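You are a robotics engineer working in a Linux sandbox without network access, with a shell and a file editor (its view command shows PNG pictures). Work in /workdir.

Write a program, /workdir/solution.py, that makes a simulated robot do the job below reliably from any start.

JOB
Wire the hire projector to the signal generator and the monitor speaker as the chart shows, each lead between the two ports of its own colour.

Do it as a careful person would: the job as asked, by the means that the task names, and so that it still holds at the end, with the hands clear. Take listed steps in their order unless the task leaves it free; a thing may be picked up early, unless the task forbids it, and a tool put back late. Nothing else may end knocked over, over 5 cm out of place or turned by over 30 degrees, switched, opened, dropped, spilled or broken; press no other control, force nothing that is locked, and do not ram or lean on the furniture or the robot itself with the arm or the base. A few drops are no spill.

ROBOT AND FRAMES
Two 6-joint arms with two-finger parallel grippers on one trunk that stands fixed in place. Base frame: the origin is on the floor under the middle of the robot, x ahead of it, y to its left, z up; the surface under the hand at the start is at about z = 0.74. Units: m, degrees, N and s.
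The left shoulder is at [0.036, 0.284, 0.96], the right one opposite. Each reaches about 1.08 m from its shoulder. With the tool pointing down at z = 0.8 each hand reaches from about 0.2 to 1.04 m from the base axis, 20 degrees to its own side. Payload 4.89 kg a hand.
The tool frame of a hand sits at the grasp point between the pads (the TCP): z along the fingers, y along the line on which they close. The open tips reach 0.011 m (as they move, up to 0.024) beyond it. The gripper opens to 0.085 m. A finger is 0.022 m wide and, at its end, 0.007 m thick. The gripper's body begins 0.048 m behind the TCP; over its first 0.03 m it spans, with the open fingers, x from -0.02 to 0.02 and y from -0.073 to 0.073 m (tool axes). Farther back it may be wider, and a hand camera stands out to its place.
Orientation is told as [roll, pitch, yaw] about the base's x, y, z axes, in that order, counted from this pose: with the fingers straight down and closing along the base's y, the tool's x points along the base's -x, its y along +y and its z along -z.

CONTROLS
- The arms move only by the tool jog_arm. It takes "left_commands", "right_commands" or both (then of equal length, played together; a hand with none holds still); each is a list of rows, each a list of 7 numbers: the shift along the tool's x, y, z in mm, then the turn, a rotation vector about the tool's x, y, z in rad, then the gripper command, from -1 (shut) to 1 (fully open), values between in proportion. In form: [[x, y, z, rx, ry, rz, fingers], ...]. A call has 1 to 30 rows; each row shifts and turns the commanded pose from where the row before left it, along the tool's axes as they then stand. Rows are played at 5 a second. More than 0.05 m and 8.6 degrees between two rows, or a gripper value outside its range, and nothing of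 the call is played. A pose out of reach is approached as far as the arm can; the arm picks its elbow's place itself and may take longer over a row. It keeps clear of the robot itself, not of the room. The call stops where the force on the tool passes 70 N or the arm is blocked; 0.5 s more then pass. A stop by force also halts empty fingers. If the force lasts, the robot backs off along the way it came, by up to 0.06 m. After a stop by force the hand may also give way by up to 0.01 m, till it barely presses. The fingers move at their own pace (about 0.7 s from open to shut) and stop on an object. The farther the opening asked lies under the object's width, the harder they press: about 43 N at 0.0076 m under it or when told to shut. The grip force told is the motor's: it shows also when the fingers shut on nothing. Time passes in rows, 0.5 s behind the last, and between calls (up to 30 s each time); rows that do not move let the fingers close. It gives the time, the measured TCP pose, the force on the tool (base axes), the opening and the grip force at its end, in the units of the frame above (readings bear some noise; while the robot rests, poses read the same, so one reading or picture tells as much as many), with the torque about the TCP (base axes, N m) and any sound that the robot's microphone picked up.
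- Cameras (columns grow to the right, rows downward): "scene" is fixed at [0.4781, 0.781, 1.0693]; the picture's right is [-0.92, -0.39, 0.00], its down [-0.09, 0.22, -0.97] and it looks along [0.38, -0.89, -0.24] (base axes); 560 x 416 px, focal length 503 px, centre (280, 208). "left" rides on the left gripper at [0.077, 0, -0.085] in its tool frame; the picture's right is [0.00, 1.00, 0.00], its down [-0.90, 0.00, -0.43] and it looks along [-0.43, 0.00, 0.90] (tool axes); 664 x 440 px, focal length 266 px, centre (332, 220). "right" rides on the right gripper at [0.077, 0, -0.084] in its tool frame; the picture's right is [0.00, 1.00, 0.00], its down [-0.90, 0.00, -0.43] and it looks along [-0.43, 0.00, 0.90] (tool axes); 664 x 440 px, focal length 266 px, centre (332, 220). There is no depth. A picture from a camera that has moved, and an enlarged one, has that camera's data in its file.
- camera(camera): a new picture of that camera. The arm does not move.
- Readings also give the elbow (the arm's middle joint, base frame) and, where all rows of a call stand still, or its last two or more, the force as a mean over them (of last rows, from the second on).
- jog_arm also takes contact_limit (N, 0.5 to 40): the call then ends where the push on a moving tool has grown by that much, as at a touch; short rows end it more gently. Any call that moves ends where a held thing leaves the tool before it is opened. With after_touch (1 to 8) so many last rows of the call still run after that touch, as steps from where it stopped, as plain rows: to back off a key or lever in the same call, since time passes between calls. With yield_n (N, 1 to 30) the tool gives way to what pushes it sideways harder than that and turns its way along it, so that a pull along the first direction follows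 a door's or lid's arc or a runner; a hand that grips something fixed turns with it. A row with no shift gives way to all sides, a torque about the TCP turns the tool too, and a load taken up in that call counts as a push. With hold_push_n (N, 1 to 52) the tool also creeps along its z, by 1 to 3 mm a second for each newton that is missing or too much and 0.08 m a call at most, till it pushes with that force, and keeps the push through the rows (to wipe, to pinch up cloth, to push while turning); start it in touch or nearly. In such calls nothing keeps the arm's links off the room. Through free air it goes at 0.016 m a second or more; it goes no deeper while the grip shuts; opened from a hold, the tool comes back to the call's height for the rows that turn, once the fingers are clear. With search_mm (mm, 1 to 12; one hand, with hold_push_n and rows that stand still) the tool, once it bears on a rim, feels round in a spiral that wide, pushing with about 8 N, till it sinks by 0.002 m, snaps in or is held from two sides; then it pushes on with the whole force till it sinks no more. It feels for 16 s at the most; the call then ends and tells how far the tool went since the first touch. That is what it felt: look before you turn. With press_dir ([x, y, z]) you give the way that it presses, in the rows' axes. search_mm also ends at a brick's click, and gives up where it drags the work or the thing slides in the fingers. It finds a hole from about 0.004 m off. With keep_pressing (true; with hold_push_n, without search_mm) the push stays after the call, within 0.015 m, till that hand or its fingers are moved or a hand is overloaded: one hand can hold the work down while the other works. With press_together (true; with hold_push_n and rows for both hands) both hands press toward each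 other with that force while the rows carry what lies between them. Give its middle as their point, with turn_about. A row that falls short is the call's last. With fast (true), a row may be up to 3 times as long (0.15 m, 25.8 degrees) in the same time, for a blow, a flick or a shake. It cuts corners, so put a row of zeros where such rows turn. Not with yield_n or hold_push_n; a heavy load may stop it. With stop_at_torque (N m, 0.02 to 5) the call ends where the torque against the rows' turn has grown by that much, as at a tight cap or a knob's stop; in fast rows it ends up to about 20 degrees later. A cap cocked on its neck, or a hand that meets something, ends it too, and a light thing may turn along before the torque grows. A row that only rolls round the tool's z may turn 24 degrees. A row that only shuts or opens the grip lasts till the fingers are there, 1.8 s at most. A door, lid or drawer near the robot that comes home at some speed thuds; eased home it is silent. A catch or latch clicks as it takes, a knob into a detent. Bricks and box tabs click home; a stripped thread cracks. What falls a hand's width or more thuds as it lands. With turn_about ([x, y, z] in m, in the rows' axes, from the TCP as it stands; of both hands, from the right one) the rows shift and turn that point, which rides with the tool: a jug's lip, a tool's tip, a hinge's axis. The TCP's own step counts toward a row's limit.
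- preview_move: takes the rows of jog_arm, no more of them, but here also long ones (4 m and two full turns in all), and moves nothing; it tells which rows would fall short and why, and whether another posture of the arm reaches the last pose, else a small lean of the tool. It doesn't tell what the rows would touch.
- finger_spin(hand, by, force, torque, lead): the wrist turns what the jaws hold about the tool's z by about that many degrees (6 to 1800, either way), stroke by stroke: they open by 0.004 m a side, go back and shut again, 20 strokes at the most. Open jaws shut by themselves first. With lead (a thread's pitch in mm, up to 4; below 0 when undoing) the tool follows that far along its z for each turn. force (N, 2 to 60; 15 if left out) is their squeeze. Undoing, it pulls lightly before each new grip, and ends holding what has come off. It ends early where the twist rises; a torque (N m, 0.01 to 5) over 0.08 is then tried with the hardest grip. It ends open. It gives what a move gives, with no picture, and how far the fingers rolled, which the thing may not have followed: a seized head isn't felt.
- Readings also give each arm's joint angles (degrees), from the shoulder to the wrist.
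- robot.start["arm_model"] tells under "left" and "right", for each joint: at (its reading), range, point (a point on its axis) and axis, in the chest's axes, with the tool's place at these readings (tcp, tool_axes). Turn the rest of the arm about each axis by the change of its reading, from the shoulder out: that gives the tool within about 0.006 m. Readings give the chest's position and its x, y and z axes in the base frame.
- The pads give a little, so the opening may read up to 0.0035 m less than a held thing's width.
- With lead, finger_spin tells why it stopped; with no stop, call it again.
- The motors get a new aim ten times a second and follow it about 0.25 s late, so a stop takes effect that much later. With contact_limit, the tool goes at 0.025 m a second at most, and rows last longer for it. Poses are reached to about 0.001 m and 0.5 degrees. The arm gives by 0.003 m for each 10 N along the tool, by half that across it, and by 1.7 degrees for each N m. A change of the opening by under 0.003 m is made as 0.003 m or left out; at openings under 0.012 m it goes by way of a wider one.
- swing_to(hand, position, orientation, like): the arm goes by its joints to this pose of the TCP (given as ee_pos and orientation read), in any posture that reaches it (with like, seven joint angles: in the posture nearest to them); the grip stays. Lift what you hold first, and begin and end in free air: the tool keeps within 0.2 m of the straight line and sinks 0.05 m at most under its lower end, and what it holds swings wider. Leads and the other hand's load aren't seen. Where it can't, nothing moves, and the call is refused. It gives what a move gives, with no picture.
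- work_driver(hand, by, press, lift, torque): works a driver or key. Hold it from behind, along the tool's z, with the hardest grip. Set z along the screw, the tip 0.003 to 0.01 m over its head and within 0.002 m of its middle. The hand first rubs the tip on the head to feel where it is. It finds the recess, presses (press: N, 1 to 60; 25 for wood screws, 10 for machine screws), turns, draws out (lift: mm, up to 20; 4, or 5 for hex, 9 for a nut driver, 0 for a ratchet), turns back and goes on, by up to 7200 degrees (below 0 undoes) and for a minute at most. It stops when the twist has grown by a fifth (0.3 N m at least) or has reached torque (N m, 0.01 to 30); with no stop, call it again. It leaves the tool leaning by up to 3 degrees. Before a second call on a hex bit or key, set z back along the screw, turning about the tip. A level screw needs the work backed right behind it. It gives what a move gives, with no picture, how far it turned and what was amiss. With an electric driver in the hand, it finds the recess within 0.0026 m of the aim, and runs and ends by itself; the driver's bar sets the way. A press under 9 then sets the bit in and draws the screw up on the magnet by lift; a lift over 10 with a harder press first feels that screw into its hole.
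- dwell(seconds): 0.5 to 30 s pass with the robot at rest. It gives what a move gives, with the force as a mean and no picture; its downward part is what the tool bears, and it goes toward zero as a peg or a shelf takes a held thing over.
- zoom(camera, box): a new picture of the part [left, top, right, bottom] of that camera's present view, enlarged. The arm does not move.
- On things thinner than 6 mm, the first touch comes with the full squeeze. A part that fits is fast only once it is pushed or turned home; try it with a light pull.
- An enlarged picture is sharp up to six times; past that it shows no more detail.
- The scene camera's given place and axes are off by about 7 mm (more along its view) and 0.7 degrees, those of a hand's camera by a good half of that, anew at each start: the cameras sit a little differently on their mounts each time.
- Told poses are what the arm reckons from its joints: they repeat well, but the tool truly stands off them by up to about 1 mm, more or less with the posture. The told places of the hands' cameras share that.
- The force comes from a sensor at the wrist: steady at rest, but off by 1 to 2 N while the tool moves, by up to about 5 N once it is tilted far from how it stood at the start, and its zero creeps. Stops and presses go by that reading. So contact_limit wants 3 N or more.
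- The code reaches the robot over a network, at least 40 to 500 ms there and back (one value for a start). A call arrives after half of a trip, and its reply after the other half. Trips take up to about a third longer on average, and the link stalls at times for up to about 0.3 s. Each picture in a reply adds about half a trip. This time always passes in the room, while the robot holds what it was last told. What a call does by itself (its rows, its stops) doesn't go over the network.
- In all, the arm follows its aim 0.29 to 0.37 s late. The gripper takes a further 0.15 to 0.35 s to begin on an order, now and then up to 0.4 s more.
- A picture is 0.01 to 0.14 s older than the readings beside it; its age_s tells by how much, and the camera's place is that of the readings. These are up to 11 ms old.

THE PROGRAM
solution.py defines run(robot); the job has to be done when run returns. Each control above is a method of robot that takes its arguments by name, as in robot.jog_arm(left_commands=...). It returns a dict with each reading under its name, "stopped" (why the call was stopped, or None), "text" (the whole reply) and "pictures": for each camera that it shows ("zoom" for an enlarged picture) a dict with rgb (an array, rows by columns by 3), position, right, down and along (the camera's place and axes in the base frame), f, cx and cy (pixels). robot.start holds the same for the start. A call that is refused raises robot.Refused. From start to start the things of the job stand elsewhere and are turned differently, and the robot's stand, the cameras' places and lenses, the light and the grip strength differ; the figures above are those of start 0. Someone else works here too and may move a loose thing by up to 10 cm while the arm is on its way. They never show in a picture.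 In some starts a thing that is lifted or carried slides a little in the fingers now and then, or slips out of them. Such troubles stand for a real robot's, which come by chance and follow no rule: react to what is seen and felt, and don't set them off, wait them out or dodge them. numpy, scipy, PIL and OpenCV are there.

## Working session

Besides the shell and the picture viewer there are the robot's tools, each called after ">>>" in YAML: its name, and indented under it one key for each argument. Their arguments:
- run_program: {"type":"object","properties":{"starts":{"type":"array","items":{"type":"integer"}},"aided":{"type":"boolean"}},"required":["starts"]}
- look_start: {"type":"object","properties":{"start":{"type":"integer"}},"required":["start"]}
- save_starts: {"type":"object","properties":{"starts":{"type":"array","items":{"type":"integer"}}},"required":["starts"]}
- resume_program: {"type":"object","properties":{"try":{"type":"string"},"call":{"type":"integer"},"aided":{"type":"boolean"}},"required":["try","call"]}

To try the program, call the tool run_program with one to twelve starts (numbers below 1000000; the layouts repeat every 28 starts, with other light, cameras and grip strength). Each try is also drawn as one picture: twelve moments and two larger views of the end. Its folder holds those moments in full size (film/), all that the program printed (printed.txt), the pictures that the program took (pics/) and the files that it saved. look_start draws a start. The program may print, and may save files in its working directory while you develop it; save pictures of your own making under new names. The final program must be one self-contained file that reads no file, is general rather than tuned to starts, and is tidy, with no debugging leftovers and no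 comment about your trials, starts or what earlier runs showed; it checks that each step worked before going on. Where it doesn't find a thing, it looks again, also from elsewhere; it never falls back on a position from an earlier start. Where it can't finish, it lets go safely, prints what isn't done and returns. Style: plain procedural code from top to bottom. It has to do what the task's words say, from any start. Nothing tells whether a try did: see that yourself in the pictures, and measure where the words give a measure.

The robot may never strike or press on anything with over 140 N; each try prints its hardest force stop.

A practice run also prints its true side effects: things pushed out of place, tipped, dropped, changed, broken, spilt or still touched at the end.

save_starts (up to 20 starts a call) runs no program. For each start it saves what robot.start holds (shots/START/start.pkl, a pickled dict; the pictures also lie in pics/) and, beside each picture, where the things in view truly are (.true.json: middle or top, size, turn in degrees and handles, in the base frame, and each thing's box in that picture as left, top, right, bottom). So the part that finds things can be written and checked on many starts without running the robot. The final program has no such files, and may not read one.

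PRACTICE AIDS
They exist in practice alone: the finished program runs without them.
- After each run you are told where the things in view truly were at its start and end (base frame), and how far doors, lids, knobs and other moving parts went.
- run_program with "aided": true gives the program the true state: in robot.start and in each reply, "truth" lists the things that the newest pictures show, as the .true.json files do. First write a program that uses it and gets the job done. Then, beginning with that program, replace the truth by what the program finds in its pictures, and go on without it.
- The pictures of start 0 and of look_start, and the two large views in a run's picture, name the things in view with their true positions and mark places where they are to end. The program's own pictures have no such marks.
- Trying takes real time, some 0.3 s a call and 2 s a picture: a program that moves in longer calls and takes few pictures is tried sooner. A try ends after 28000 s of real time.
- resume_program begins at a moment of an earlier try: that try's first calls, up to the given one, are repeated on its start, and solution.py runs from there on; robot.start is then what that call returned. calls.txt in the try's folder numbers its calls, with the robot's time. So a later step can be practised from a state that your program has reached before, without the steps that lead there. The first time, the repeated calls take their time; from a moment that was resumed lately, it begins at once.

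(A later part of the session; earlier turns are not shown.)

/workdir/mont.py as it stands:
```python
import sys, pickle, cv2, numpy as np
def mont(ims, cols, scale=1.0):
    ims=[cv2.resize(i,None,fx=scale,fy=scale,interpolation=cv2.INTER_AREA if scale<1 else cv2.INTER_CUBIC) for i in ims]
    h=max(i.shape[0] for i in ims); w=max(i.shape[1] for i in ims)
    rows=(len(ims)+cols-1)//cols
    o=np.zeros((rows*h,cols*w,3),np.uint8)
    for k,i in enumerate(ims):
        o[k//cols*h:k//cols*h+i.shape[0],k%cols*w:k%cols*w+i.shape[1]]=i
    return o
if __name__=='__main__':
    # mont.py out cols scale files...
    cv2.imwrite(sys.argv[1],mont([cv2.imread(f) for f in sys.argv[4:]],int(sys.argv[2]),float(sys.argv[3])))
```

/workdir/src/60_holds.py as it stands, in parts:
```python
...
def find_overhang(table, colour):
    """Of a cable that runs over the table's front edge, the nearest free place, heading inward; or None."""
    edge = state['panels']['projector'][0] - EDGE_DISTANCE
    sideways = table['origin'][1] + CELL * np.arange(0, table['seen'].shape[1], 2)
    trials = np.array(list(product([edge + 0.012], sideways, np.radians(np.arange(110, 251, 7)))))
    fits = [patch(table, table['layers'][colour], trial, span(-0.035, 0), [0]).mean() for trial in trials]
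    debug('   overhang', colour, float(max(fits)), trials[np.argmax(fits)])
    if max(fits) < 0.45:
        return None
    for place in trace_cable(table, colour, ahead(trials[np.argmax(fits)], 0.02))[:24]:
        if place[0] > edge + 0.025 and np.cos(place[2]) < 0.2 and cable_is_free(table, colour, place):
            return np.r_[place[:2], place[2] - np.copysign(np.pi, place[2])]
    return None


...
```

```bash
cd /workdir && cat src/80_main*
```

```text
# ---------------------------------------------------------------- the job

def may_be_hidden(table, colour, plug):
    """Whether a plug could still lie where it was last seen, though this map doesn't show all of it."""
    possible = table['layers'][colour] + 1 - table['seen']
    return (patch(table, table['seen'], plug, span(-0.04, 0.03), span(-0.015, 0.015)).min() < 0.5
            and patch(table, possible, plug, span(-0.012, 0.012), span(-0.005, 0.005), 1.0).mean() > 0.2)


def look_for_plugs(robot, hand, spot):
    """Map the table around a spot and bring the lists of loose plugs up to date with it."""
    table = look_down(robot, hand, spot)
    for colour in filter(open_ends, LEADS):
        found = find_plugs(table, colour)
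        unseen = [(score, plug) for score, plug in state['loose'][colour] if may_be_hidden(table, colour, plug)
                  and all(np.linalg.norm(seen_from(other, plug)) > 0.03 for _, other in found)]
        state['loose'][colour] = sorted(found + unseen, key=lambda pair: -pair[0])
    return table


def scan(robot, colours):
    """Look over the table, and then farther around, until the loose plugs of some leads have all been seen."""
    corner = port('generator', 'green')[0][:2]
    usual = [(-0.08, -0.72), (-0.08, -0.48), (-0.08, -0.24), (-0.08, 0.0)]
    wider = [(-0.17, 0.12), (-0.17, -0.12), (-0.17, -0.36), (-0.17, -0.6), (-0.17, -0.84), (-0.05, -0.9), (0.06, -0.78),
             (-0.05, -0.6), (-0.05, -0.36), (-0.05, -0.12), (-0.05, 0.18), (0.06, 0.16)]
    for number, offset in enumerate(usual + wider):
        least = 0.6 if number < len(usual) else 0.5
        counts = {colour: sum(score > least for score, _ in state['loose'][colour]) for colour in colours}
        if all(count >= len(open_ends(colour)) for colour, count in counts.items()):
            break
        look_for_plugs(robot, nearer_hand(corner + offset), corner + offset)
    state['sought'].update(colours)
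    state['lost'] = {colour for colour in state['lost'].union(colours)
                     if len(loose_plugs(colour)) < len(open_ends(colour))}
    debug('scan', number, colours, {c: [np.r_[s, p].round(2).tolist() for s, p in state['loose'][c]] for c in colours})


def inspect(robot):
    """Find each device again, look down on it and keep as seated only the plugs that stand in their ports."""
    for device, ports in PANELS.items():
        front = follow_panel(robot, device)
        colours = [colour for colour in ports if (device, colour) in state['seated']]
        if not colours:
            continue
        spot = np.mean([port(device, colour)[0] for colour in ports], axis=0) - [0.04, 0, 0]
        state['seated'] -= {(device, colour) for colour in colours}
        table = look_down(robot, nearer_hand(spot), spot)
        for colour in colours:
            middle, inward = port(device, colour)
            pixel = project(table['view'], middle - 0.02 * inward)
            body = on_plane(table['view'], pixel, UP * (TABLE_Z + PLUG_RADIUS), UP)
            place = np.r_[body[:2], state['panels'][device][2]]
            across = span(-0.4 * PLUG_WIDTH[colour], 0.4 * PLUG_WIDTH[colour])
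            width = CELL * patch(table, table['layers'][colour], place, span(-0.005, 0.005), across).mean(0).sum()
            debug('inspect', device, colour, float(width * 1000))
            hole_is_covered = find_hole(front, middle, inward, colour, 0.012) is None
            if width > CABLE_WIDTH * (0.4 if hole_is_covered else 1.6):
                state['seated'].add((device, colour))
    state['sounds'].clear()


def loose_plugs(colour):
    """The plugs of a lead that are not in yet, from left to right."""
    plugs = [plug for _, plug in state['loose'][colour][:len(open_ends(colour))]]
    left = np.cross(UP, sum((heading(plug[2]) for plug in plugs), heading(0)))
    return sorted(plugs, key=lambda plug: -ahead(plug, -0.025)[:2] @ left[:2])


def upper_end(robot, colour):
    """Of a loose lead that lies crossed over itself, which end is on top: 0 the left, 1 the right; or None."""
    plugs = loose_plugs(colour)
    if (len(plugs) < 2 or np.linalg.norm((plugs[0] - plugs[1])[:2]) > 0.12
            or seen_from(plugs[0], ahead(plugs[1], -0.14))[1] < 0):
        return None
    spot = np.mean([ahead(plug, -0.02)[:2] for plug in plugs], axis=0)
    tables = [look_down(robot, nearer_hand(spot), spot, 1.7, aside) for aside in (-0.09, 0.09)]
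    cables = [trace_cable(tables[0], colour, plug) for plug in plugs]
    meetings = [(np.linalg.norm((first - second)[:2]), i, j)
                for (i, first), (j, second) in product(*[enumerate(cable[:-7]) for cable in cables])
                if np.cos(first[2] - second[2]) > -0.5]
    gap, *numbers = min(meetings, default=[1])
    if gap > CABLE_WIDTH:
        return None
    left, right = [np.median([cable_height(tables, colour, place) for place in cable[number + 3:number + 8]])
                   for cable, number in zip(cables, numbers)]
    debug('CROSSED', colour, numbers, float(left * 1000), float(right * 1000))
    return int(right > left) if abs(right - left) > CABLE_WIDTH / 2 else None


def lies_under(colour, plug):
    return max(depth_under(colour, ahead(plug, distance)) for distance in (-0.015, 0.025)) > 0


def seated_tail(colour):
    """Where the cable leaves the one seated plug of a lead."""
    middle, inward = port(next(device for device in LEADS[colour] if (device, colour) in state['seated']), colour)
    return middle - 0.04 * inward


def plan(colour, making_way_for, upper):
    """The moves open to a lead, the best first: which plug, with which hands, and into its port or else to a spot.

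    The upper end of a crossed lead goes back over the other first, since a loop would twist the cable.
    """
    ends, plugs = open_ends(colour), loose_plugs(colour)
    if len(plugs) < len(ends):
        return []
    partners = [ahead(plug, -0.025) for plug in plugs[::-1]] if len(ends) == 2 else [seated_tail(colour)]
    moves = list(zip(plugs, ends, partners, (False, False)))
    if upper is not None:
        moves.append((plugs[upper], ends[1 - upper], partners[upper], True))
    steps = []
    for plug, device, partner, uncrosses in moves:
        middle, inward = port(device, colour)
        side = 1 if device == LEADS[colour][0] else -1
        hands = [hand for hand in sorted(SIDE, key=lambda h: -SIDE[h] * (plug[1] + middle[1]))
                 if spare_reach(hand, *seat_pose(device, colour)) > 0.015
                 and spare_reach(hand, *grip_pose(plug, TILT[device])) > 0.012]
        if len(ends) == 2:
            spread = side * (middle[1] - partner[1]) > (0.1 if partner[0] > middle[0] - 0.2 else -0.015)
            trails_partner = np.linalg.norm((middle - 0.04 * inward - partner)[:2]) > EASY_SPAN
            turned_away = side * np.sin(plug[2]) < -0.8
            direct = hands and spread and (turned_away or not trails_partner)
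        else:
            direct = hands and not making_way_for
        apart = side * ((plug if direct or making_way_for else middle)[1] - partner[1])
        wish = np.array([middle[0] - 0.205, partner[1] + side * np.clip(apart, 0.07 if len(ends) == 2 else 0.11, 0.21)])
        if plug[0] > middle[0]:
            wish[1] = plug[1] + np.copysign(0.02, plug[1] - middle[1])
        if not making_way_for or lies_under(making_way_for, plug):
            rank = not uncrosses, not direct, state['laid'].get(colour) == device, side * (plug[1] - middle[1])
            steps.append({'plug': plug, 'device': device, 'direct': direct, 'wish': wish, 'partner': partner,
                          'hands': hands if direct else sorted(SIDE, key=lambda h: -SIDE[h] * (plug[1] + wish[1])),
                          'rank': rank})
    return sorted(steps, key=lambda step: step['rank'])


def find_step(robot, colour, making_way_for, upper, choice):
    """Look at the plug that is to be moved next; give the move and the way to hold the plug, or None."""
    table = looked = None
    for looks in range(5):
        if len(loose_plugs(colour)) < len(open_ends(colour)) and colour not in state['sought']:
            scan(robot, [colour])
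            looked = None
        steps = plan(colour, making_way_for, upper)
        if choice >= len(steps) or looks == 4:
            return None
        step = steps[choice]
        if looked is not None and np.linalg.norm(looked - step['plug'][:2]) < 0.04:
            break
        looked = step['plug'][:2]
        table = look_for_plugs(robot, step['hands'][0], looked)
    wanted = colour, step['plug'], step['hands'], TILT[step['device']]
    hold = find_hold(table, *wanted) or find_hold(look_down(robot, step['hands'][0], looked - [0.15, 0], 1.4), *wanted)
    debug('step', colour, making_way_for, choice, (step['plug'], step['device'], bool(step['direct'])), hold and (hold['hand'], hold['width'], hold['behind'], hold['backward'], hold['raised']))
    return hold and (step, hold)


def begin_move(colour):
    """Count a move; it may uncover plugs or tug at seated ones, so those are to be sought and pressed anew."""
    state['moves'][colour] += 1
    state['lost'].discard(colour)
    state['sought'] = set(state['lost'])
    state['pressed'].clear()


def advance(robot, colour, making_way_for=None):
    """Make one move with a lead, on its own way or out of another's; tell whether there was one to make."""
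    upper = None if making_way_for else upper_end(robot, colour)
    for choice in range(3):
        found = find_step(robot, colour, making_way_for, upper, choice)
        if found:
            break
    else:
        return False
    step, hold = found
    begin_move(colour)
    state['misses'][colour] += 1
    # The lead's other end may be dragged along, so any fresh sight of it has to outrank the remembered one.
    state['loose'][colour] = [(min(score, 0.65), plug) for score, plug in state['loose'][colour]
                              if plug is not step['plug']]
    firm = hold['width'] > CABLE_WIDTH and not hold['backward'] and not hold['raised']
    if step['direct'] and firm:
        take(robot, hold)
        plug_in(robot, hold, step['device'])
    else:
        table = look_down(robot, hold['hand'], step['wish'] + [0.02, 0], 1.6)
        spot = free_spot(table, hold, step['wish'], step['partner'])
        take(robot, hold)
        lay_down(robot, hold, spot)
        state['laid'][colour] = step['device'] if firm else None
        state['loose'][colour].insert(0, (0.6, spot))
        look_for_plugs(robot, hold['hand'], spot[:2] + [0.04, 0])
    state['misses'][colour] = 0
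    if 'pop' in state['sounds']:
        raise Trouble('a plug was heard to pop out')
    return True


def fetch_back(robot, colour):
    """If a lead's missing plug hangs over the table's edge, bring it in by its cable; tell whether it did hang."""
    ends, plugs = open_ends(colour), loose_plugs(colour)
    if len(plugs) != len(ends) - 1:
        return False
    front, other_end = state['panels']['projector'][0], (plugs[0] if plugs else seated_tail(colour))[1]
    side = np.sign(np.mean([port(device, colour)[0][1] for device in ends]) - other_end)
    goal = np.array([front - 0.125, other_end + 0.13 * side, -side * np.radians(90)])
    for aside in (0.1 * side, -0.1 * side):
        spot = np.array([front - 0.21, other_end + aside])
        place = find_overhang(look_down(robot, nearer_hand(spot), spot, 1.4), colour)
        debug('HANGING', colour, place, goal)
        if place is None:
            continue
        hand = nearer_hand(place + goal)
        if has_room(hand, *grip_pose(place, 0)) and has_room(hand, *grip_pose(goal, 0)):
            hold = {'hand': hand, 'colour': colour, 'place': place, 'tilt': 0, 'width': CABLE_WIDTH, 'raised': 0}
            begin_move(colour)
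            take(robot, hold)
            haul(robot, hold, goal)
            look_for_plugs(robot, hand, goal[:2] - [0.04, 0])
            return True
    return False


def waiting():
    return [colour for colour in LEADS if open_ends(colour) and state['moves'][colour] < 12]


def make_move(robot):
    """Move on with the first lead that allows it, after getting other plugs out from under its bow."""
    for colour in waiting():
        later = waiting()[waiting().index(colour) + 1:]
        if any(advance(robot, other, colour) for other in later) or advance(robot, colour) or fetch_back(robot, colour):
            return True
    return False


def progress():
    return sum(state['moves'].values()), len(state['pressed'])


def wire_up(robot):
    """Work through the leads and press all plugs again; look over everything whenever that ends, well or not."""
    idle_rounds = 0
    while (waiting() or state['seated'] - state['pressed']) and idle_rounds < 2:
        before = progress()
        try:
            state['loose'] = {colour: [] for colour in LEADS}
            scan(robot, waiting())
            while make_move(robot):
                pass
            for device, colour in sorted(state['seated'] - state['pressed'], key=lambda end: port(*end)[0][1]):
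                press_again(robot, device, colour)
        except Trouble as trouble:
            debug('TROUBLE', trouble)
            print('Looking again, because', trouble)
            for hand in SIDE:
                give_up(robot, hand)
        inspect(robot)
        idle_rounds = 0 if progress() > before else idle_rounds + 1


def run(robot):
    prepare(robot)
    try:
        for hand, other in (('left', 'right'), ('right', 'left')):
            park(robot, other)
            survey(robot, hand)
        wire_up(robot)
    except (Trouble, robot.Refused) as trouble:
        print('Stopping, because', trouble)
    for hand in SIDE:
        try:
            give_up(robot, hand)
            park(robot, hand)
        except (Trouble, robot.Refused) as trouble:
            print('The %s hand is not parked, because %s' % (hand, trouble))
    missing = ['%s lead to the %s' % (colour, device) for colour in LEADS for device in open_ends(colour)]
    print('Not done: ' + ', '.join(missing) if missing else 'All six leads are plugged in at both ends.')
```

```bash
cd /workdir && sed -i 's/place\[0\] > edge + 0.025/place[0] > edge + 0.03/' src/60_holds.py && sh build.sh final && python lint.py; awk 'length>120' solution.py; grep -c debug solution.py; python -c "import ast;ast.parse(open('solution.py').read())" && cp solution.py final_044.py && rm -rf src_v10_keep && cp -r src src_v10_keep
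```

```text
unused top run
0
```

>>> run_program:
  starts: [266,268,246,247,248,249,250,251,252,253,254,255]
  aided: false

```text
start 266: the program ran to its end; ended at 1336 s after 790 calls; force stops 0; side effects: none; picture: runs/044_start266/film.png
truly, at the start (base frame, m): green lead middle [0.715, 0.08, 0.743]; green plug middle [0.834, 0.059, 0.746], turned -115.0 degrees; green plug middle [0.808, 0.004, 0.746], turned -115.0 degrees; blue lead middle [0.683, 0.254, 0.744]; blue plug middle [0.802, 0.292, 0.746], turned -86.0 degrees; blue plug middle [0.796, 0.233, 0.746], turned -85.0 degrees; red lead middle [0.677, -0.149, 0.743]; red plug middle [0.785, -0.095, 0.746], turned -78.0 degrees; red plug middle [0.797, -0.154, 0.746], turned -78.0 degrees; black lead middle [0.663, 0.198, 0.744]; black plug middle [0.779, 0.187, 0.746], turned -108.0 degrees; black plug middle [0.76, 0.132, 0.746], turned -110.0 degrees; white lead middle [0.665, -0.265, 0.743]; white plug middle [0.776, -0.234, 0.746], turned -94.0 degrees; white plug middle [0.786, -0.294, 0.746], turned -89.0 degrees; orange lead middle [0.589, -0.287, 0.742]
truly, at the end (base frame, m): green lead middle [0.773, 0.174, 0.761]; green plug middle [0.869, 0.295, 0.782], turned -90.0 degrees; green plug middle [0.869, 0.054, 0.782], turned -90.0 degrees; blue lead middle [0.776, 0.138, 0.763]; blue plug middle [0.869, 0.263, 0.782], turned -90.0 degrees; blue plug middle [0.869, 0.022, 0.782], turned -91.0 degrees; red lead middle [0.771, 0.11, 0.764]; red plug middle [0.869, 0.231, 0.782], turned -90.0 degrees; red plug middle [0.869, -0.01, 0.782], turned -91.0 degrees; black lead middle [0.773, 0.07, 0.762]; black plug middle [0.866, 0.191, 0.782], turned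 -90.0 degrees; black plug middle [0.866, -0.05, 0.782], turned -90.0 degrees; white lead middle [0.779, 0.011, 0.767]; white plug middle [0.869, -0.126, 0.782], turned -91.0 degrees; orange lead middle [0.758, -0.235, 0.762]; orange plug middle [0.869, -0.164, 0.782], turned -90.0 degrees
All six leads are plugged in at both ends.

start 268: the program ran to its end; ended at 1360 s after 917 calls; force stops 0; side effects: none; picture: runs/044_start268/film.png
truly, at the start (base frame, m): green lead middle [0.711, 0.112, 0.743]; green plug middle [0.829, 0.135, 0.746], turned -93.0 degrees; green plug middle [0.826, 0.075, 0.746], turned -93.0 degrees; blue lead middle [0.62, 0.322, 0.742]; blue plug middle [0.722, 0.385, 0.746], turned -73.0 degrees; blue plug middle [0.74, 0.328, 0.746], turned -73.0 degrees; red lead middle [0.662, 0.021, 0.743]; red plug middle [0.782, 0.028, 0.746], turned -101.0 degrees; red plug middle [0.77, -0.031, 0.746], turned -101.0 degrees; black lead middle [0.7, 0.256, 0.743]; black plug middle [0.812, 0.291, 0.746], turned -87.0 degrees; black plug middle [0.815, 0.231, 0.746], turned -87.0 degrees; white lead middle [0.711, -0.164, 0.743]; white plug middle [0.83, -0.148, 0.746], turned -97.0 degrees; white plug middle [0.822, -0.208, 0.746], turned -97.0 degrees; orange lead middle [0.683, -0.338, 0.743]
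truly, at the end (base frame, m): green lead middle [0.772, 0.274, 0.762]; green plug middle [0.869, 0.392, 0.782], turned -90.0 degrees; green plug middle [0.869, 0.154, 0.782], turned -91.0 degrees; blue lead middle [0.771, 0.24, 0.764]; blue plug middle [0.869, 0.36, 0.782], turned -89.0 degrees; blue plug middle [0.869, 0.122, 0.782], turned -90.0 degrees; red lead middle [0.77, 0.21, 0.765]; red plug middle [0.869, 0.328, 0.782], turned -90.0 degrees; red plug middle [0.869, 0.09, 0.782], turned -91.0 degrees; black lead middle [0.772, 0.175, 0.763]; black plug middle [0.867, 0.288, 0.782], turned -90.0 degrees; black plug middle [0.866, 0.049, 0.782], turned -90.0 degrees; white lead middle [0.779, 0.109, 0.768]; white plug middle [0.869, 0.245, 0.782], turned -89.0 degrees; white plug middle [0.869, -0.026, 0.782], turned -91.0 degrees; orange lead middle [0.755, -0.132, 0.762]
Looking again, because carrying the green lead ended early: stopped in row 6 (left hand): the force on the tool changed by as much as was asked; the commanded pose now lies on the row's line, as far along as the tool got
Looking again, because carrying the green lead ended early: stopped in row 6 (left hand): the force on the tool changed by as much as was asked; the commanded pose now lies on the row's line, as far along as the tool got
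All six leads are plugged in at both ends.

start 246: the program ran to its end; ended at 1644 s after 1017 calls; force stops 0; side effects: none; picture: runs/044_start246/film.png
truly, at the start (base frame, m): green lead middle [0.677, -0.126, 0.743]; green plug middle [0.792, -0.092, 0.746], turned -88.0 degrees; green plug middle [0.794, -0.152, 0.746], turned -88.0 degrees; blue lead middle [0.596, 0.041, 0.741]; blue plug middle [0.695, 0.109, 0.746], turned -70.0 degrees; blue plug middle [0.715, 0.053, 0.746], turned -70.0 degrees; red lead middle [0.687, -0.276, 0.743]; red plug middle [0.795, -0.222, 0.746], turned -78.0 degrees; red plug middle [0.807, -0.28, 0.746], turned -78.0 degrees; black lead middle [0.682, 0.026, 0.744]; black plug middle [0.788, 0.059, 0.746], turned -82.0 degrees; black plug middle [0.797, -0.001, 0.746], turned -81.0 degrees; white lead middle [0.674, -0.367, 0.743]; white plug middle [0.786, -0.326, 0.746], turned -84.0 degrees; white plug middle [0.792, -0.386, 0.746], turned -84.0 degrees; orange lead middle [0.798, -0.559, 0.743]
truly, at the end (base frame, m): green lead middle [0.772, 0.074, 0.763]; green plug middle [0.869, 0.193, 0.782], turned -90.0 degrees; green plug middle [0.869, -0.046, 0.782], turned -90.0 degrees; blue lead middle [0.772, 0.043, 0.762]; blue plug middle [0.869, 0.161, 0.782], turned -90.0 degrees; blue plug middle [0.869, -0.078, 0.782], turned -90.0 degrees; red lead middle [0.784, 0.012, 0.775]; red plug middle [0.869, 0.129, 0.782], turned 91.0 degrees; red plug middle [0.869, -0.11, 0.782], turned 89.0 degrees; black lead middle [0.773, -0.026, 0.76]; black plug middle [0.866, 0.089, 0.782], turned -90.0 degrees; black plug middle [0.866, -0.15, 0.782], turned -90.0 degrees; white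 lead middle [0.778, -0.091, 0.776]; white plug middle [0.869, 0.046, 0.782], turned -89.0 degrees; white plug middle [0.869, -0.226, 0.782], turned -90.0 degrees; orange lead middle [0.759, -0.338, 0.763]
Looking again, because carrying the green lead ended early: stopped in row 2 (right hand): the held thing left the tool; the commanded pose is now the measured one
Looking again, because carrying the blue lead ended early: stopped in row 4 (left hand): the held thing left the tool; the commanded pose is now the measured one
Looking again, because carrying the red lead ended early: stopped in row 5 (right hand): the held thing left the tool; the commanded pose is now the measured one
Looking again, because carrying the red lead ended early: stopped in row 2 (right hand): the held thing left the tool; the commanded pose is now the measured one
All six leads are plugged in at both ends.

start 247: the program ran to its end; ended at 1419 s after 834 calls; force stops 0; side effects: none; picture: runs/044_start247/film.png
truly, at the start (base frame, m): green lead middle [0.712, 0.028, 0.743]; green plug middle [0.83, 0.054, 0.746], turned -92.0 degrees; green plug middle [0.827, -0.006, 0.746], turned -92.0 degrees; blue lead middle [0.693, 0.265, 0.743]; blue plug middle [0.81, 0.293, 0.746], turned -91.0 degrees; blue plug middle [0.808, 0.233, 0.746], turned -91.0 degrees; red lead middle [0.702, -0.057, 0.743]; red plug middle [0.821, -0.068, 0.746], turned -109.0 degrees; red plug middle [0.801, -0.124, 0.746], turned -109.0 degrees; black lead middle [0.711, 0.157, 0.743]; black plug middle [0.828, 0.152, 0.746], turned -107.0 degrees; black plug middle [0.81, 0.095, 0.746], turned -107.0 degrees; white lead middle [0.642, -0.241, 0.743]; white plug middle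 [0.749, -0.186, 0.746], turned -77.0 degrees; white plug middle [0.762, -0.245, 0.746], turned -77.0 degrees; orange lead middle [0.691, -0.358, 0.743]
truly, at the end (base frame, m): green lead middle [0.775, 0.179, 0.761]; green plug middle [0.869, 0.301, 0.782], turned -90.0 degrees; green plug middle [0.869, 0.054, 0.782], turned -90.0 degrees; blue lead middle [0.773, 0.146, 0.763]; blue plug middle [0.869, 0.268, 0.782], turned -90.0 degrees; blue plug middle [0.869, 0.022, 0.782], turned -91.0 degrees; red lead middle [0.772, 0.114, 0.764]; red plug middle [0.869, 0.236, 0.782], turned -90.0 degrees; red plug middle [0.869, -0.01, 0.782], turned -90.0 degrees; black lead middle [0.774, 0.075, 0.762]; black plug middle [0.867, 0.197, 0.782], turned -90.0 degrees; black plug middle [0.866, -0.05, 0.782], turned -91.0 degrees; white lead middle [0.781, 0.014, 0.767]; white plug middle [0.869, 0.153, 0.782], turned -90.0 degrees; white plug middle [0.869, -0.126, 0.782], turned -91.0 degrees; orange lead middle [0.753, -0.236, 0.762]
All six leads are plugged in at both ends.

start 248: the program ran to its end; ended at 1290 s after 734 calls; force stops 0; side effects: none; picture: runs/044_start248/film.png
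truly, at the start (base frame, m): green lead middle [0.715, -0.017, 0.743]; green plug middle [0.822, 0.038, 0.746], turned -77.0 degrees; green plug middle [0.835, -0.02, 0.746], turned -77.0 degrees; blue lead middle [0.645, 0.302, 0.743]; blue plug middle [0.764, 0.314, 0.746], turned -98.0 degrees; blue plug middle [0.755, 0.255, 0.746], turned -98.0 degrees; red lead middle [0.691, -0.097, 0.744]; red plug middle [0.809, -0.084, 0.746], turned -91.0 degrees; red plug middle [0.804, -0.131, 0.746], turned -96.0 degrees; black lead middle [0.675, 0.135, 0.743]; black plug middle [0.784, 0.18, 0.746], turned -82.0 degrees; black plug middle [0.792, 0.12, 0.746], turned -82.0 degrees; white lead middle [0.673, -0.144, 0.744]; white plug middle [0.784, -0.186, 0.746], turned -123.0 degrees; white plug middle [0.752, -0.234, 0.746], turned -128.0 degrees; orange lead middle [0.625, -0.267, 0.743]
truly, at the end (base frame, m): green lead middle [0.772, 0.176, 0.763]; green plug middle [0.869, 0.295, 0.782], turned -90.0 degrees; green plug middle [0.869, 0.054, 0.782], turned -90.0 degrees; blue lead middle [0.772, 0.143, 0.762]; blue plug middle [0.869, 0.263, 0.782], turned -90.0 degrees; blue plug middle [0.869, 0.022, 0.782], turned -90.0 degrees; red lead middle [0.771, 0.11, 0.764]; red plug middle [0.869, 0.23, 0.782], turned -89.0 degrees; red plug middle [0.869, -0.01, 0.782], turned -91.0 degrees; black lead middle [0.773, 0.072, 0.761]; black plug middle [0.867, 0.191, 0.782], turned -90.0 degrees; black plug middle [0.866, -0.05, 0.782], turned -90.0 degrees; white lead middle [0.78, 0.011, 0.767]; white plug middle [0.869, 0.148, 0.782], turned -90.0 degrees; white plug middle [0.869, -0.126, 0.782], turned -91.0 degrees; orange lead middle [0.758, -0.235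, 0.762]
All six leads are plugged in at both ends.

start 249: the program ran to its end; ended at 1522 s after 802 calls; force stops 0; side effects: none; picture: runs/044_start249/film.png
truly, at the start (base frame, m): green lead middle [0.678, 0.078, 0.743]; green plug middle [0.785, 0.133, 0.746], turned -78.0 degrees; green plug middle [0.798, 0.074, 0.746], turned -78.0 degrees; blue lead middle [0.698, 0.368, 0.745]; blue plug middle [0.797, 0.409, 0.746], turned 119.0 degrees; blue plug middle [0.817, 0.36, 0.746], turned 82.0 degrees; red lead middle [0.711, -0.027, 0.743]; red plug middle [0.83, -0.014, 0.746], turned -98.0 degrees; red plug middle [0.822, -0.073, 0.746], turned -98.0 degrees; black lead middle [0.703, 0.276, 0.745]; black plug middle [0.81, 0.225, 0.746], turned 70.0 degrees; black plug middle [0.765, 0.194, 0.746], turned 28.0 degrees; white lead middle [0.691, -0.141, 0.743]; white plug middle [0.81, -0.149, 0.746], turned -109.0 degrees; white plug middle [0.791, -0.206, 0.746], turned -109.0 degrees; orange lead middle [0.703, -0.362, 0.743]
truly, at the end (base frame, m): green lead middle [0.775, 0.278, 0.761]; green plug middle [0.869, 0.406, 0.782], turned -89.0 degrees; green plug middle [0.869, 0.154, 0.782], turned -90.0 degrees; blue lead middle [0.774, 0.248, 0.766]; blue plug middle [0.869, 0.122, 0.782], turned 90.0 degrees; blue plug middle [0.869, 0.375, 0.782], turned 91.0 degrees; red lead middle [0.773, 0.217, 0.765]; red plug middle [0.869, 0.343, 0.782], turned -90.0 degrees; red plug middle [0.869, 0.09, 0.782], turned -91.0 degrees; black lead middle [0.775, 0.18, 0.765]; black plug middle [0.866, 0.05, 0.782], turned 90.0 degrees; black plug middle [0.867, 0.303, 0.782], turned 90.0 degrees; white lead middle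 [0.783, 0.117, 0.769]; white plug middle [0.869, 0.26, 0.782], turned -89.0 degrees; white plug middle [0.869, -0.026, 0.782], turned -91.0 degrees; orange lead middle [0.758, -0.138, 0.762]
Looking again, because carrying the green lead ended early: stopped in row 7 (left hand): the force on the tool changed by as much as was asked; the commanded pose now lies on the row's line, as far along as the tool got
All six leads are plugged in at both ends.

start 250: the program ran to its end; ended at 1569 s after 837 calls; force stops 0; side effects: none; picture: runs/044_start250/film.png
truly, at the start (base frame, m): green lead middle [0.716, 0.028, 0.748]; green plug middle [0.821, 0.079, 0.746], turned -77.0 degrees; green plug middle [0.835, 0.02, 0.746], turned -77.0 degrees; blue lead middle [0.711, 0.349, 0.743]; blue plug middle [0.821, 0.3, 0.746], turned -128.0 degrees; blue plug middle [0.784, 0.253, 0.746], turned -128.0 degrees; red lead middle [0.662, -0.101, 0.743]; red plug middle [0.769, -0.047, 0.746], turned -78.0 degrees; red plug middle [0.782, -0.106, 0.746], turned -78.0 degrees; black lead middle [0.633, 0.06, 0.743]; black plug middle [0.75, 0.075, 0.746], turned -98.0 degrees; black plug middle [0.742, 0.016, 0.746], turned -98.0 degrees; white lead middle [0.671, -0.203, 0.743]; white plug middle [0.79, -0.19, 0.746], turned -98.0 degrees; white plug middle [0.782, -0.249, 0.746], turned -98.0 degrees; orange lead middle [0.642, -0.415, 0.743]
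truly, at the end (base frame, m): green lead middle [0.774, 0.177, 0.763]; green plug middle [0.869, 0.295, 0.782], turned -90.0 degrees; green plug middle [0.869, 0.054, 0.782], turned -90.0 degrees; blue lead middle [0.772, 0.144, 0.762]; blue plug middle [0.869, 0.263, 0.782], turned -90.0 degrees; blue plug middle [0.869, 0.022, 0.782], turned -91.0 degrees; red lead middle [0.771, 0.111, 0.764]; red plug middle [0.869, 0.231, 0.782], turned -90.0 degrees; red plug middle [0.869, -0.01, 0.782], turned -90.0 degrees; black lead middle [0.772, 0.072, 0.762]; black plug middle [0.866, 0.191, 0.782], turned -90.0 degrees; black plug middle [0.866, -0.05, 0.782], turned -90.0 degrees; white lead middle [0.779, 0.011, 0.767]; white plug middle [0.869, 0.148, 0.782], turned -89.0 degrees; white plug middle [0.869, -0.126, 0.782], turned -91.0 degrees; orange lead middle [0.754, -0.232, 0.762]
Looking again, because carrying the white lead ended early: stopped in row 3 (right hand): the held thing left the tool; the commanded pose is now the measured one
All six leads are plugged in at both ends.

start 251: the program ran to its end; ended at 1257 s after 690 calls; force stops 0; side effects: none; picture: runs/044_start251/film.png
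truly, at the start (base frame, m): green lead middle [0.68, 0.111, 0.743]; green plug middle [0.798, 0.135, 0.746], turned -93.0 degrees; green plug middle [0.795, 0.075, 0.746], turned -93.0 degrees; blue lead middle [0.701, 0.302, 0.743]; blue plug middle [0.779, 0.393, 0.746], turned -55.0 degrees; blue plug middle [0.814, 0.344, 0.746], turned -55.0 degrees; red lead middle [0.691, -0.059, 0.743]; red plug middle [0.788, 0.012, 0.746], turned -68.0 degrees; red plug middle [0.81, -0.044, 0.746], turned -68.0 degrees; black lead middle [0.665, 0.207, 0.743]; black plug middle [0.779, 0.239, 0.746], turned -88.0 degrees; black plug middle [0.779, 0.179, 0.746], turned -90.0 degrees; white lead middle [0.67, -0.197, 0.743]; white plug middle [0.778, -0.144, 0.746], turned -78.0 degrees; white plug middle [0.79, -0.202, 0.746], turned -78.0 degrees; orange lead middle [0.643, -0.312, 0.743]
truly, at the end (base frame, m): green lead middle [0.772, 0.275, 0.763]; green plug middle [0.869, 0.397, 0.782], turned -88.0 degrees; green plug middle [0.869, 0.154, 0.782], turned -90.0 degrees; blue lead middle [0.773, 0.244, 0.762]; blue plug middle [0.869, 0.365, 0.782], turned -89.0 degrees; blue plug middle [0.869, 0.122, 0.782], turned -90.0 degrees; red lead middle [0.772, 0.212, 0.764]; red plug middle [0.869, 0.333, 0.782], turned -89.0 degrees; red plug middle [0.869, 0.09, 0.782], turned -90.0 degrees; black lead middle [0.773, 0.172, 0.761]; black plug middle [0.867, 0.293, 0.782], turned -90.0 degrees; black plug middle [0.866, 0.05, 0.782], turned -90.0 degrees; white lead middle [0.78, 0.112, 0.767]; white plug middle [0.869, 0.25, 0.782], turned -89.0 degrees; white plug middle [0.869, -0.026, 0.782], turned -91.0 degrees; orange lead middle [0.754, -0.133, 0.762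]
All six leads are plugged in at both ends.

start 252: the program ran to its end; ended at 1196 s after 714 calls; force stops 0; side effects: none; picture: runs/044_start252/film.png
truly, at the start (base frame, m): green lead middle [0.698, 0.072, 0.743]; green plug middle [0.817, 0.09, 0.746], turned -96.0 degrees; green plug middle [0.811, 0.031, 0.746], turned -96.0 degrees; blue lead middle [0.624, 0.27, 0.743]; blue plug middle [0.742, 0.289, 0.746], turned -95.0 degrees; blue plug middle [0.737, 0.229, 0.746], turned -95.0 degrees; red lead middle [0.694, -0.135, 0.743]; red plug middle [0.814, -0.113, 0.746], turned -93.0 degrees; red plug middle [0.807, -0.171, 0.746], turned -92.0 degrees; black lead middle [0.688, 0.2, 0.743]; black plug middle [0.81, 0.199, 0.746], turned -117.0 degrees; black plug middle [0.783, 0.146, 0.746], turned -117.0 degrees; white lead middle [0.702, -0.226, 0.743]; white plug middle [0.819, -0.223, 0.746], turned -101.0 degrees; white plug middle [0.813, -0.272, 0.746], turned -105.0 degrees; orange lead middle [0.696, -0.452, 0.743]
truly, at the end (base frame, m): green lead middle [0.772, 0.177, 0.764]; green plug middle [0.869, 0.295, 0.782], turned -90.0 degrees; green plug middle [0.869, 0.054, 0.782], turned -90.0 degrees; blue lead middle [0.772, 0.144, 0.762]; blue plug middle [0.869, 0.263, 0.782], turned -90.0 degrees; blue plug middle [0.869, 0.022, 0.782], turned -90.0 degrees; red lead middle [0.771, 0.111, 0.764]; red plug middle [0.869, 0.231, 0.782], turned -90.0 degrees; red plug middle [0.869, -0.01, 0.782], turned -91.0 degrees; black lead middle [0.773, 0.066, 0.761]; black plug middle [0.867, 0.191, 0.782], turned -90.0 degrees; black plug middle [0.866, -0.05, 0.782], turned -91.0 degrees; white lead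 middle [0.779, 0.011, 0.767]; white plug middle [0.869, 0.148, 0.782], turned -89.0 degrees; white plug middle [0.869, -0.126, 0.782], turned -91.0 degrees; orange lead middle [0.758, -0.239, 0.762]
All six leads are plugged in at both ends.

start 253: the program ran to its end; ended at 1234 s after 762 calls; force stops 0; side effects: none; picture: runs/044_start253/film.png
truly, at the start (base frame, m): green lead middle [0.714, 0.051, 0.743]; green plug middle [0.833, 0.037, 0.746], turned -111.0 degrees; green plug middle [0.812, -0.019, 0.746], turned -111.0 degrees; blue lead middle [0.649, 0.306, 0.743]; blue plug middle [0.768, 0.292, 0.746], turned -111.0 degrees; blue plug middle [0.747, 0.236, 0.746], turned -111.0 degrees; red lead middle [0.684, -0.092, 0.743]; red plug middle [0.803, -0.107, 0.746], turned -112.0 degrees; red plug middle [0.781, -0.162, 0.746], turned -112.0 degrees; black lead middle [0.696, 0.19, 0.743]; black plug middle [0.813, 0.197, 0.746], turned -101.0 degrees; black plug middle [0.802, 0.139, 0.746], turned -101.0 degrees; white lead middle [0.705, -0.281, 0.744]; white plug middle [0.819, -0.248, 0.746], turned -92.0 degrees; white plug middle [0.818, -0.309, 0.746], turned -92.0 degrees; orange lead middle [0.631, -0.282, 0.743]
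truly, at the end (base frame, m): green lead middle [0.771, 0.172, 0.761]; green plug middle [0.869, 0.287, 0.782], turned -91.0 degrees; green plug middle [0.869, 0.054, 0.782], turned -91.0 degrees; blue lead middle [0.77, 0.14, 0.763]; blue plug middle [0.869, 0.255, 0.782], turned -90.0 degrees; blue plug middle [0.869, 0.022, 0.782], turned -90.0 degrees; red lead middle [0.769, 0.107, 0.764]; red plug middle [0.869, 0.223, 0.782], turned -90.0 degrees; red plug middle [0.869, -0.01, 0.782], turned -91.0 degrees; black lead middle [0.771, 0.068, 0.761]; black plug middle [0.866, 0.183, 0.782], turned -90.0 degrees; black plug middle [0.866, -0.05, 0.782], turned -90.0 degrees; white lead middle [0.777, 0.004, 0.765]; white plug middle [0.869, 0.14, 0.782], turned -89.0 degrees; white plug middle [0.869, -0.126, 0.782], turned -91.0 degrees; orange lead middle [0.758, -0.235, 0.762]
All six leads are plugged in at both ends.

start 254: the program ran to its end; ended at 1247 s after 821 calls; force stops 0; side effects: none; picture: runs/044_start254/film.png
truly, at the start (base frame, m): green lead middle [0.699, 0.063, 0.743]; green plug middle [0.816, 0.041, 0.746], turned -112.0 degrees; green plug middle [0.792, -0.015, 0.746], turned -117.0 degrees; blue lead middle [0.667, 0.33, 0.743]; blue plug middle [0.787, 0.323, 0.746], turned -108.0 degrees; blue plug middle [0.768, 0.266, 0.746], turned -108.0 degrees; red lead middle [0.695, -0.135, 0.744]; red plug middle [0.798, -0.072, 0.746], turned -70.0 degrees; red plug middle [0.813, -0.129, 0.746], turned -77.0 degrees; black lead middle [0.671, 0.157, 0.743]; black plug middle [0.785, 0.187, 0.746], turned -80.0 degrees; black plug middle [0.783, 0.135, 0.746], turned -88.0 degrees; white lead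 middle [0.705, -0.201, 0.743]; white plug middle [0.817, -0.248, 0.746], turned -125.0 degrees; white plug middle [0.779, -0.294, 0.746], turned -124.0 degrees; orange lead middle [0.693, -0.457, 0.743]
truly, at the end (base frame, m): green lead middle [0.771, 0.172, 0.761]; green plug middle [0.869, 0.288, 0.782], turned -89.0 degrees; green plug middle [0.869, 0.054, 0.782], turned -91.0 degrees; blue lead middle [0.77, 0.14, 0.763]; blue plug middle [0.869, 0.256, 0.782], turned -89.0 degrees; blue plug middle [0.869, 0.022, 0.782], turned -90.0 degrees; red lead middle [0.769, 0.107, 0.764]; red plug middle [0.869, 0.224, 0.782], turned -89.0 degrees; red plug middle [0.869, -0.01, 0.782], turned -91.0 degrees; black lead middle [0.771, 0.068, 0.762]; black plug middle [0.866, 0.184, 0.782], turned -90.0 degrees; black plug middle [0.866, -0.05, 0.782], turned -91.0 degrees; white lead middle [0.777, 0.008, 0.767]; white plug middle [0.869, 0.141, 0.782], turned -89.0 degrees; white plug middle [0.869, -0.126, 0.782], turned -91.0 degrees; orange lead middle [0.757, -0.231, 0.762]
All six leads are plugged in at both ends.

start 255: the program ran to its end; ended at 1479 s after 945 calls; force stops 0; side effects: none; picture: runs/044_start255/film.png
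truly, at the start (base frame, m): green lead middle [0.69, -0.004, 0.744]; green plug middle [0.809, 0.009, 0.746], turned -94.0 degrees; green plug middle [0.8, -0.049, 0.746], turned -99.0 degrees; blue lead middle [0.659, 0.179, 0.743]; blue plug middle [0.76, 0.245, 0.746], turned -72.0 degrees; blue plug middle [0.779, 0.188, 0.746], turned -72.0 degrees; red lead middle [0.704, -0.184, 0.743]; red plug middle [0.815, -0.138, 0.746], turned -82.0 degrees; red plug middle [0.824, -0.197, 0.746], turned -82.0 degrees; black lead middle [0.672, 0.05, 0.744]; black plug middle [0.756, 0.134, 0.746], turned -62.0 degrees; black plug middle [0.785, 0.079, 0.746], turned -59.0 degrees; white lead middle [0.635, -0.28, 0.743]; white plug middle [0.742, -0.225, 0.746], turned -77.0 degrees; white plug middle [0.755, -0.283, 0.746], turned -77.0 degrees; orange lead middle [0.686, -0.36, 0.743]
truly, at the end (base frame, m): green lead middle [0.78, 0.124, 0.761]; green plug middle [0.869, 0.244, 0.782], turned -88.0 degrees; green plug middle [0.869, 0.004, 0.782], turned -90.0 degrees; blue lead middle [0.772, 0.094, 0.762]; blue plug middle [0.869, 0.213, 0.782], turned -90.0 degrees; blue plug middle [0.869, -0.028, 0.782], turned -90.0 degrees; red lead middle [0.771, 0.061, 0.763]; red plug middle [0.869, 0.18, 0.782], turned -90.0 degrees; red plug middle [0.869, -0.06, 0.782], turned -91.0 degrees; black lead middle [0.777, 0.033, 0.762]; black plug middle [0.866, 0.14, 0.782], turned -90.0 degrees; black plug middle [0.866, -0.1, 0.782], turned -91.0 degrees; white lead middle [0.779, -0.039, 0.766]; white plug middle [0.869, 0.097, 0.782], turned -89.0 degrees; white plug middle [0.869, -0.176, 0.782], turned -91.0 degrees; orange lead middle [0.758, -0.285,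 0.762]
Looking again, because the fingers came down on something beside the black lead
All six leads are plugged in at both ends.
```

```bash
cd /workdir && cat endshow.py && python endshow.py 0.8 044_start266 044_start268 044_start246 044_start247 && cp v/a.png v/e1.png && python endshow.py 0.8 044_start248 044_start249 044_start250 044_start251 && cp v/a.png v/e2.png && python endshow.py 0.8 044_start252 044_start253 044_start254 044_start255 && cp v/a.png v/e3.png; cmp solution.py final_044.py && echo same
```

```text
import sys, glob, cv2
from mont import mont
ims = []
for d in sys.argv[2:]:
    fs = sorted(glob.glob('runs/%s/pics/*.png' % d), key=lambda f: int(f.split('/')[-1].split('_')[0]))
    for f in (fs[-5], fs[-3], fs[-1]):
        im = cv2.imread(f); cv2.putText(im, d[4:] + ' ' + f.split('/')[-1], (5, 430), 0, 0.7, (0, 0, 255), 2); ims.append(im)
cv2.imwrite('v/a.png', mont(ims, 3, float(sys.argv[1])))
same
```

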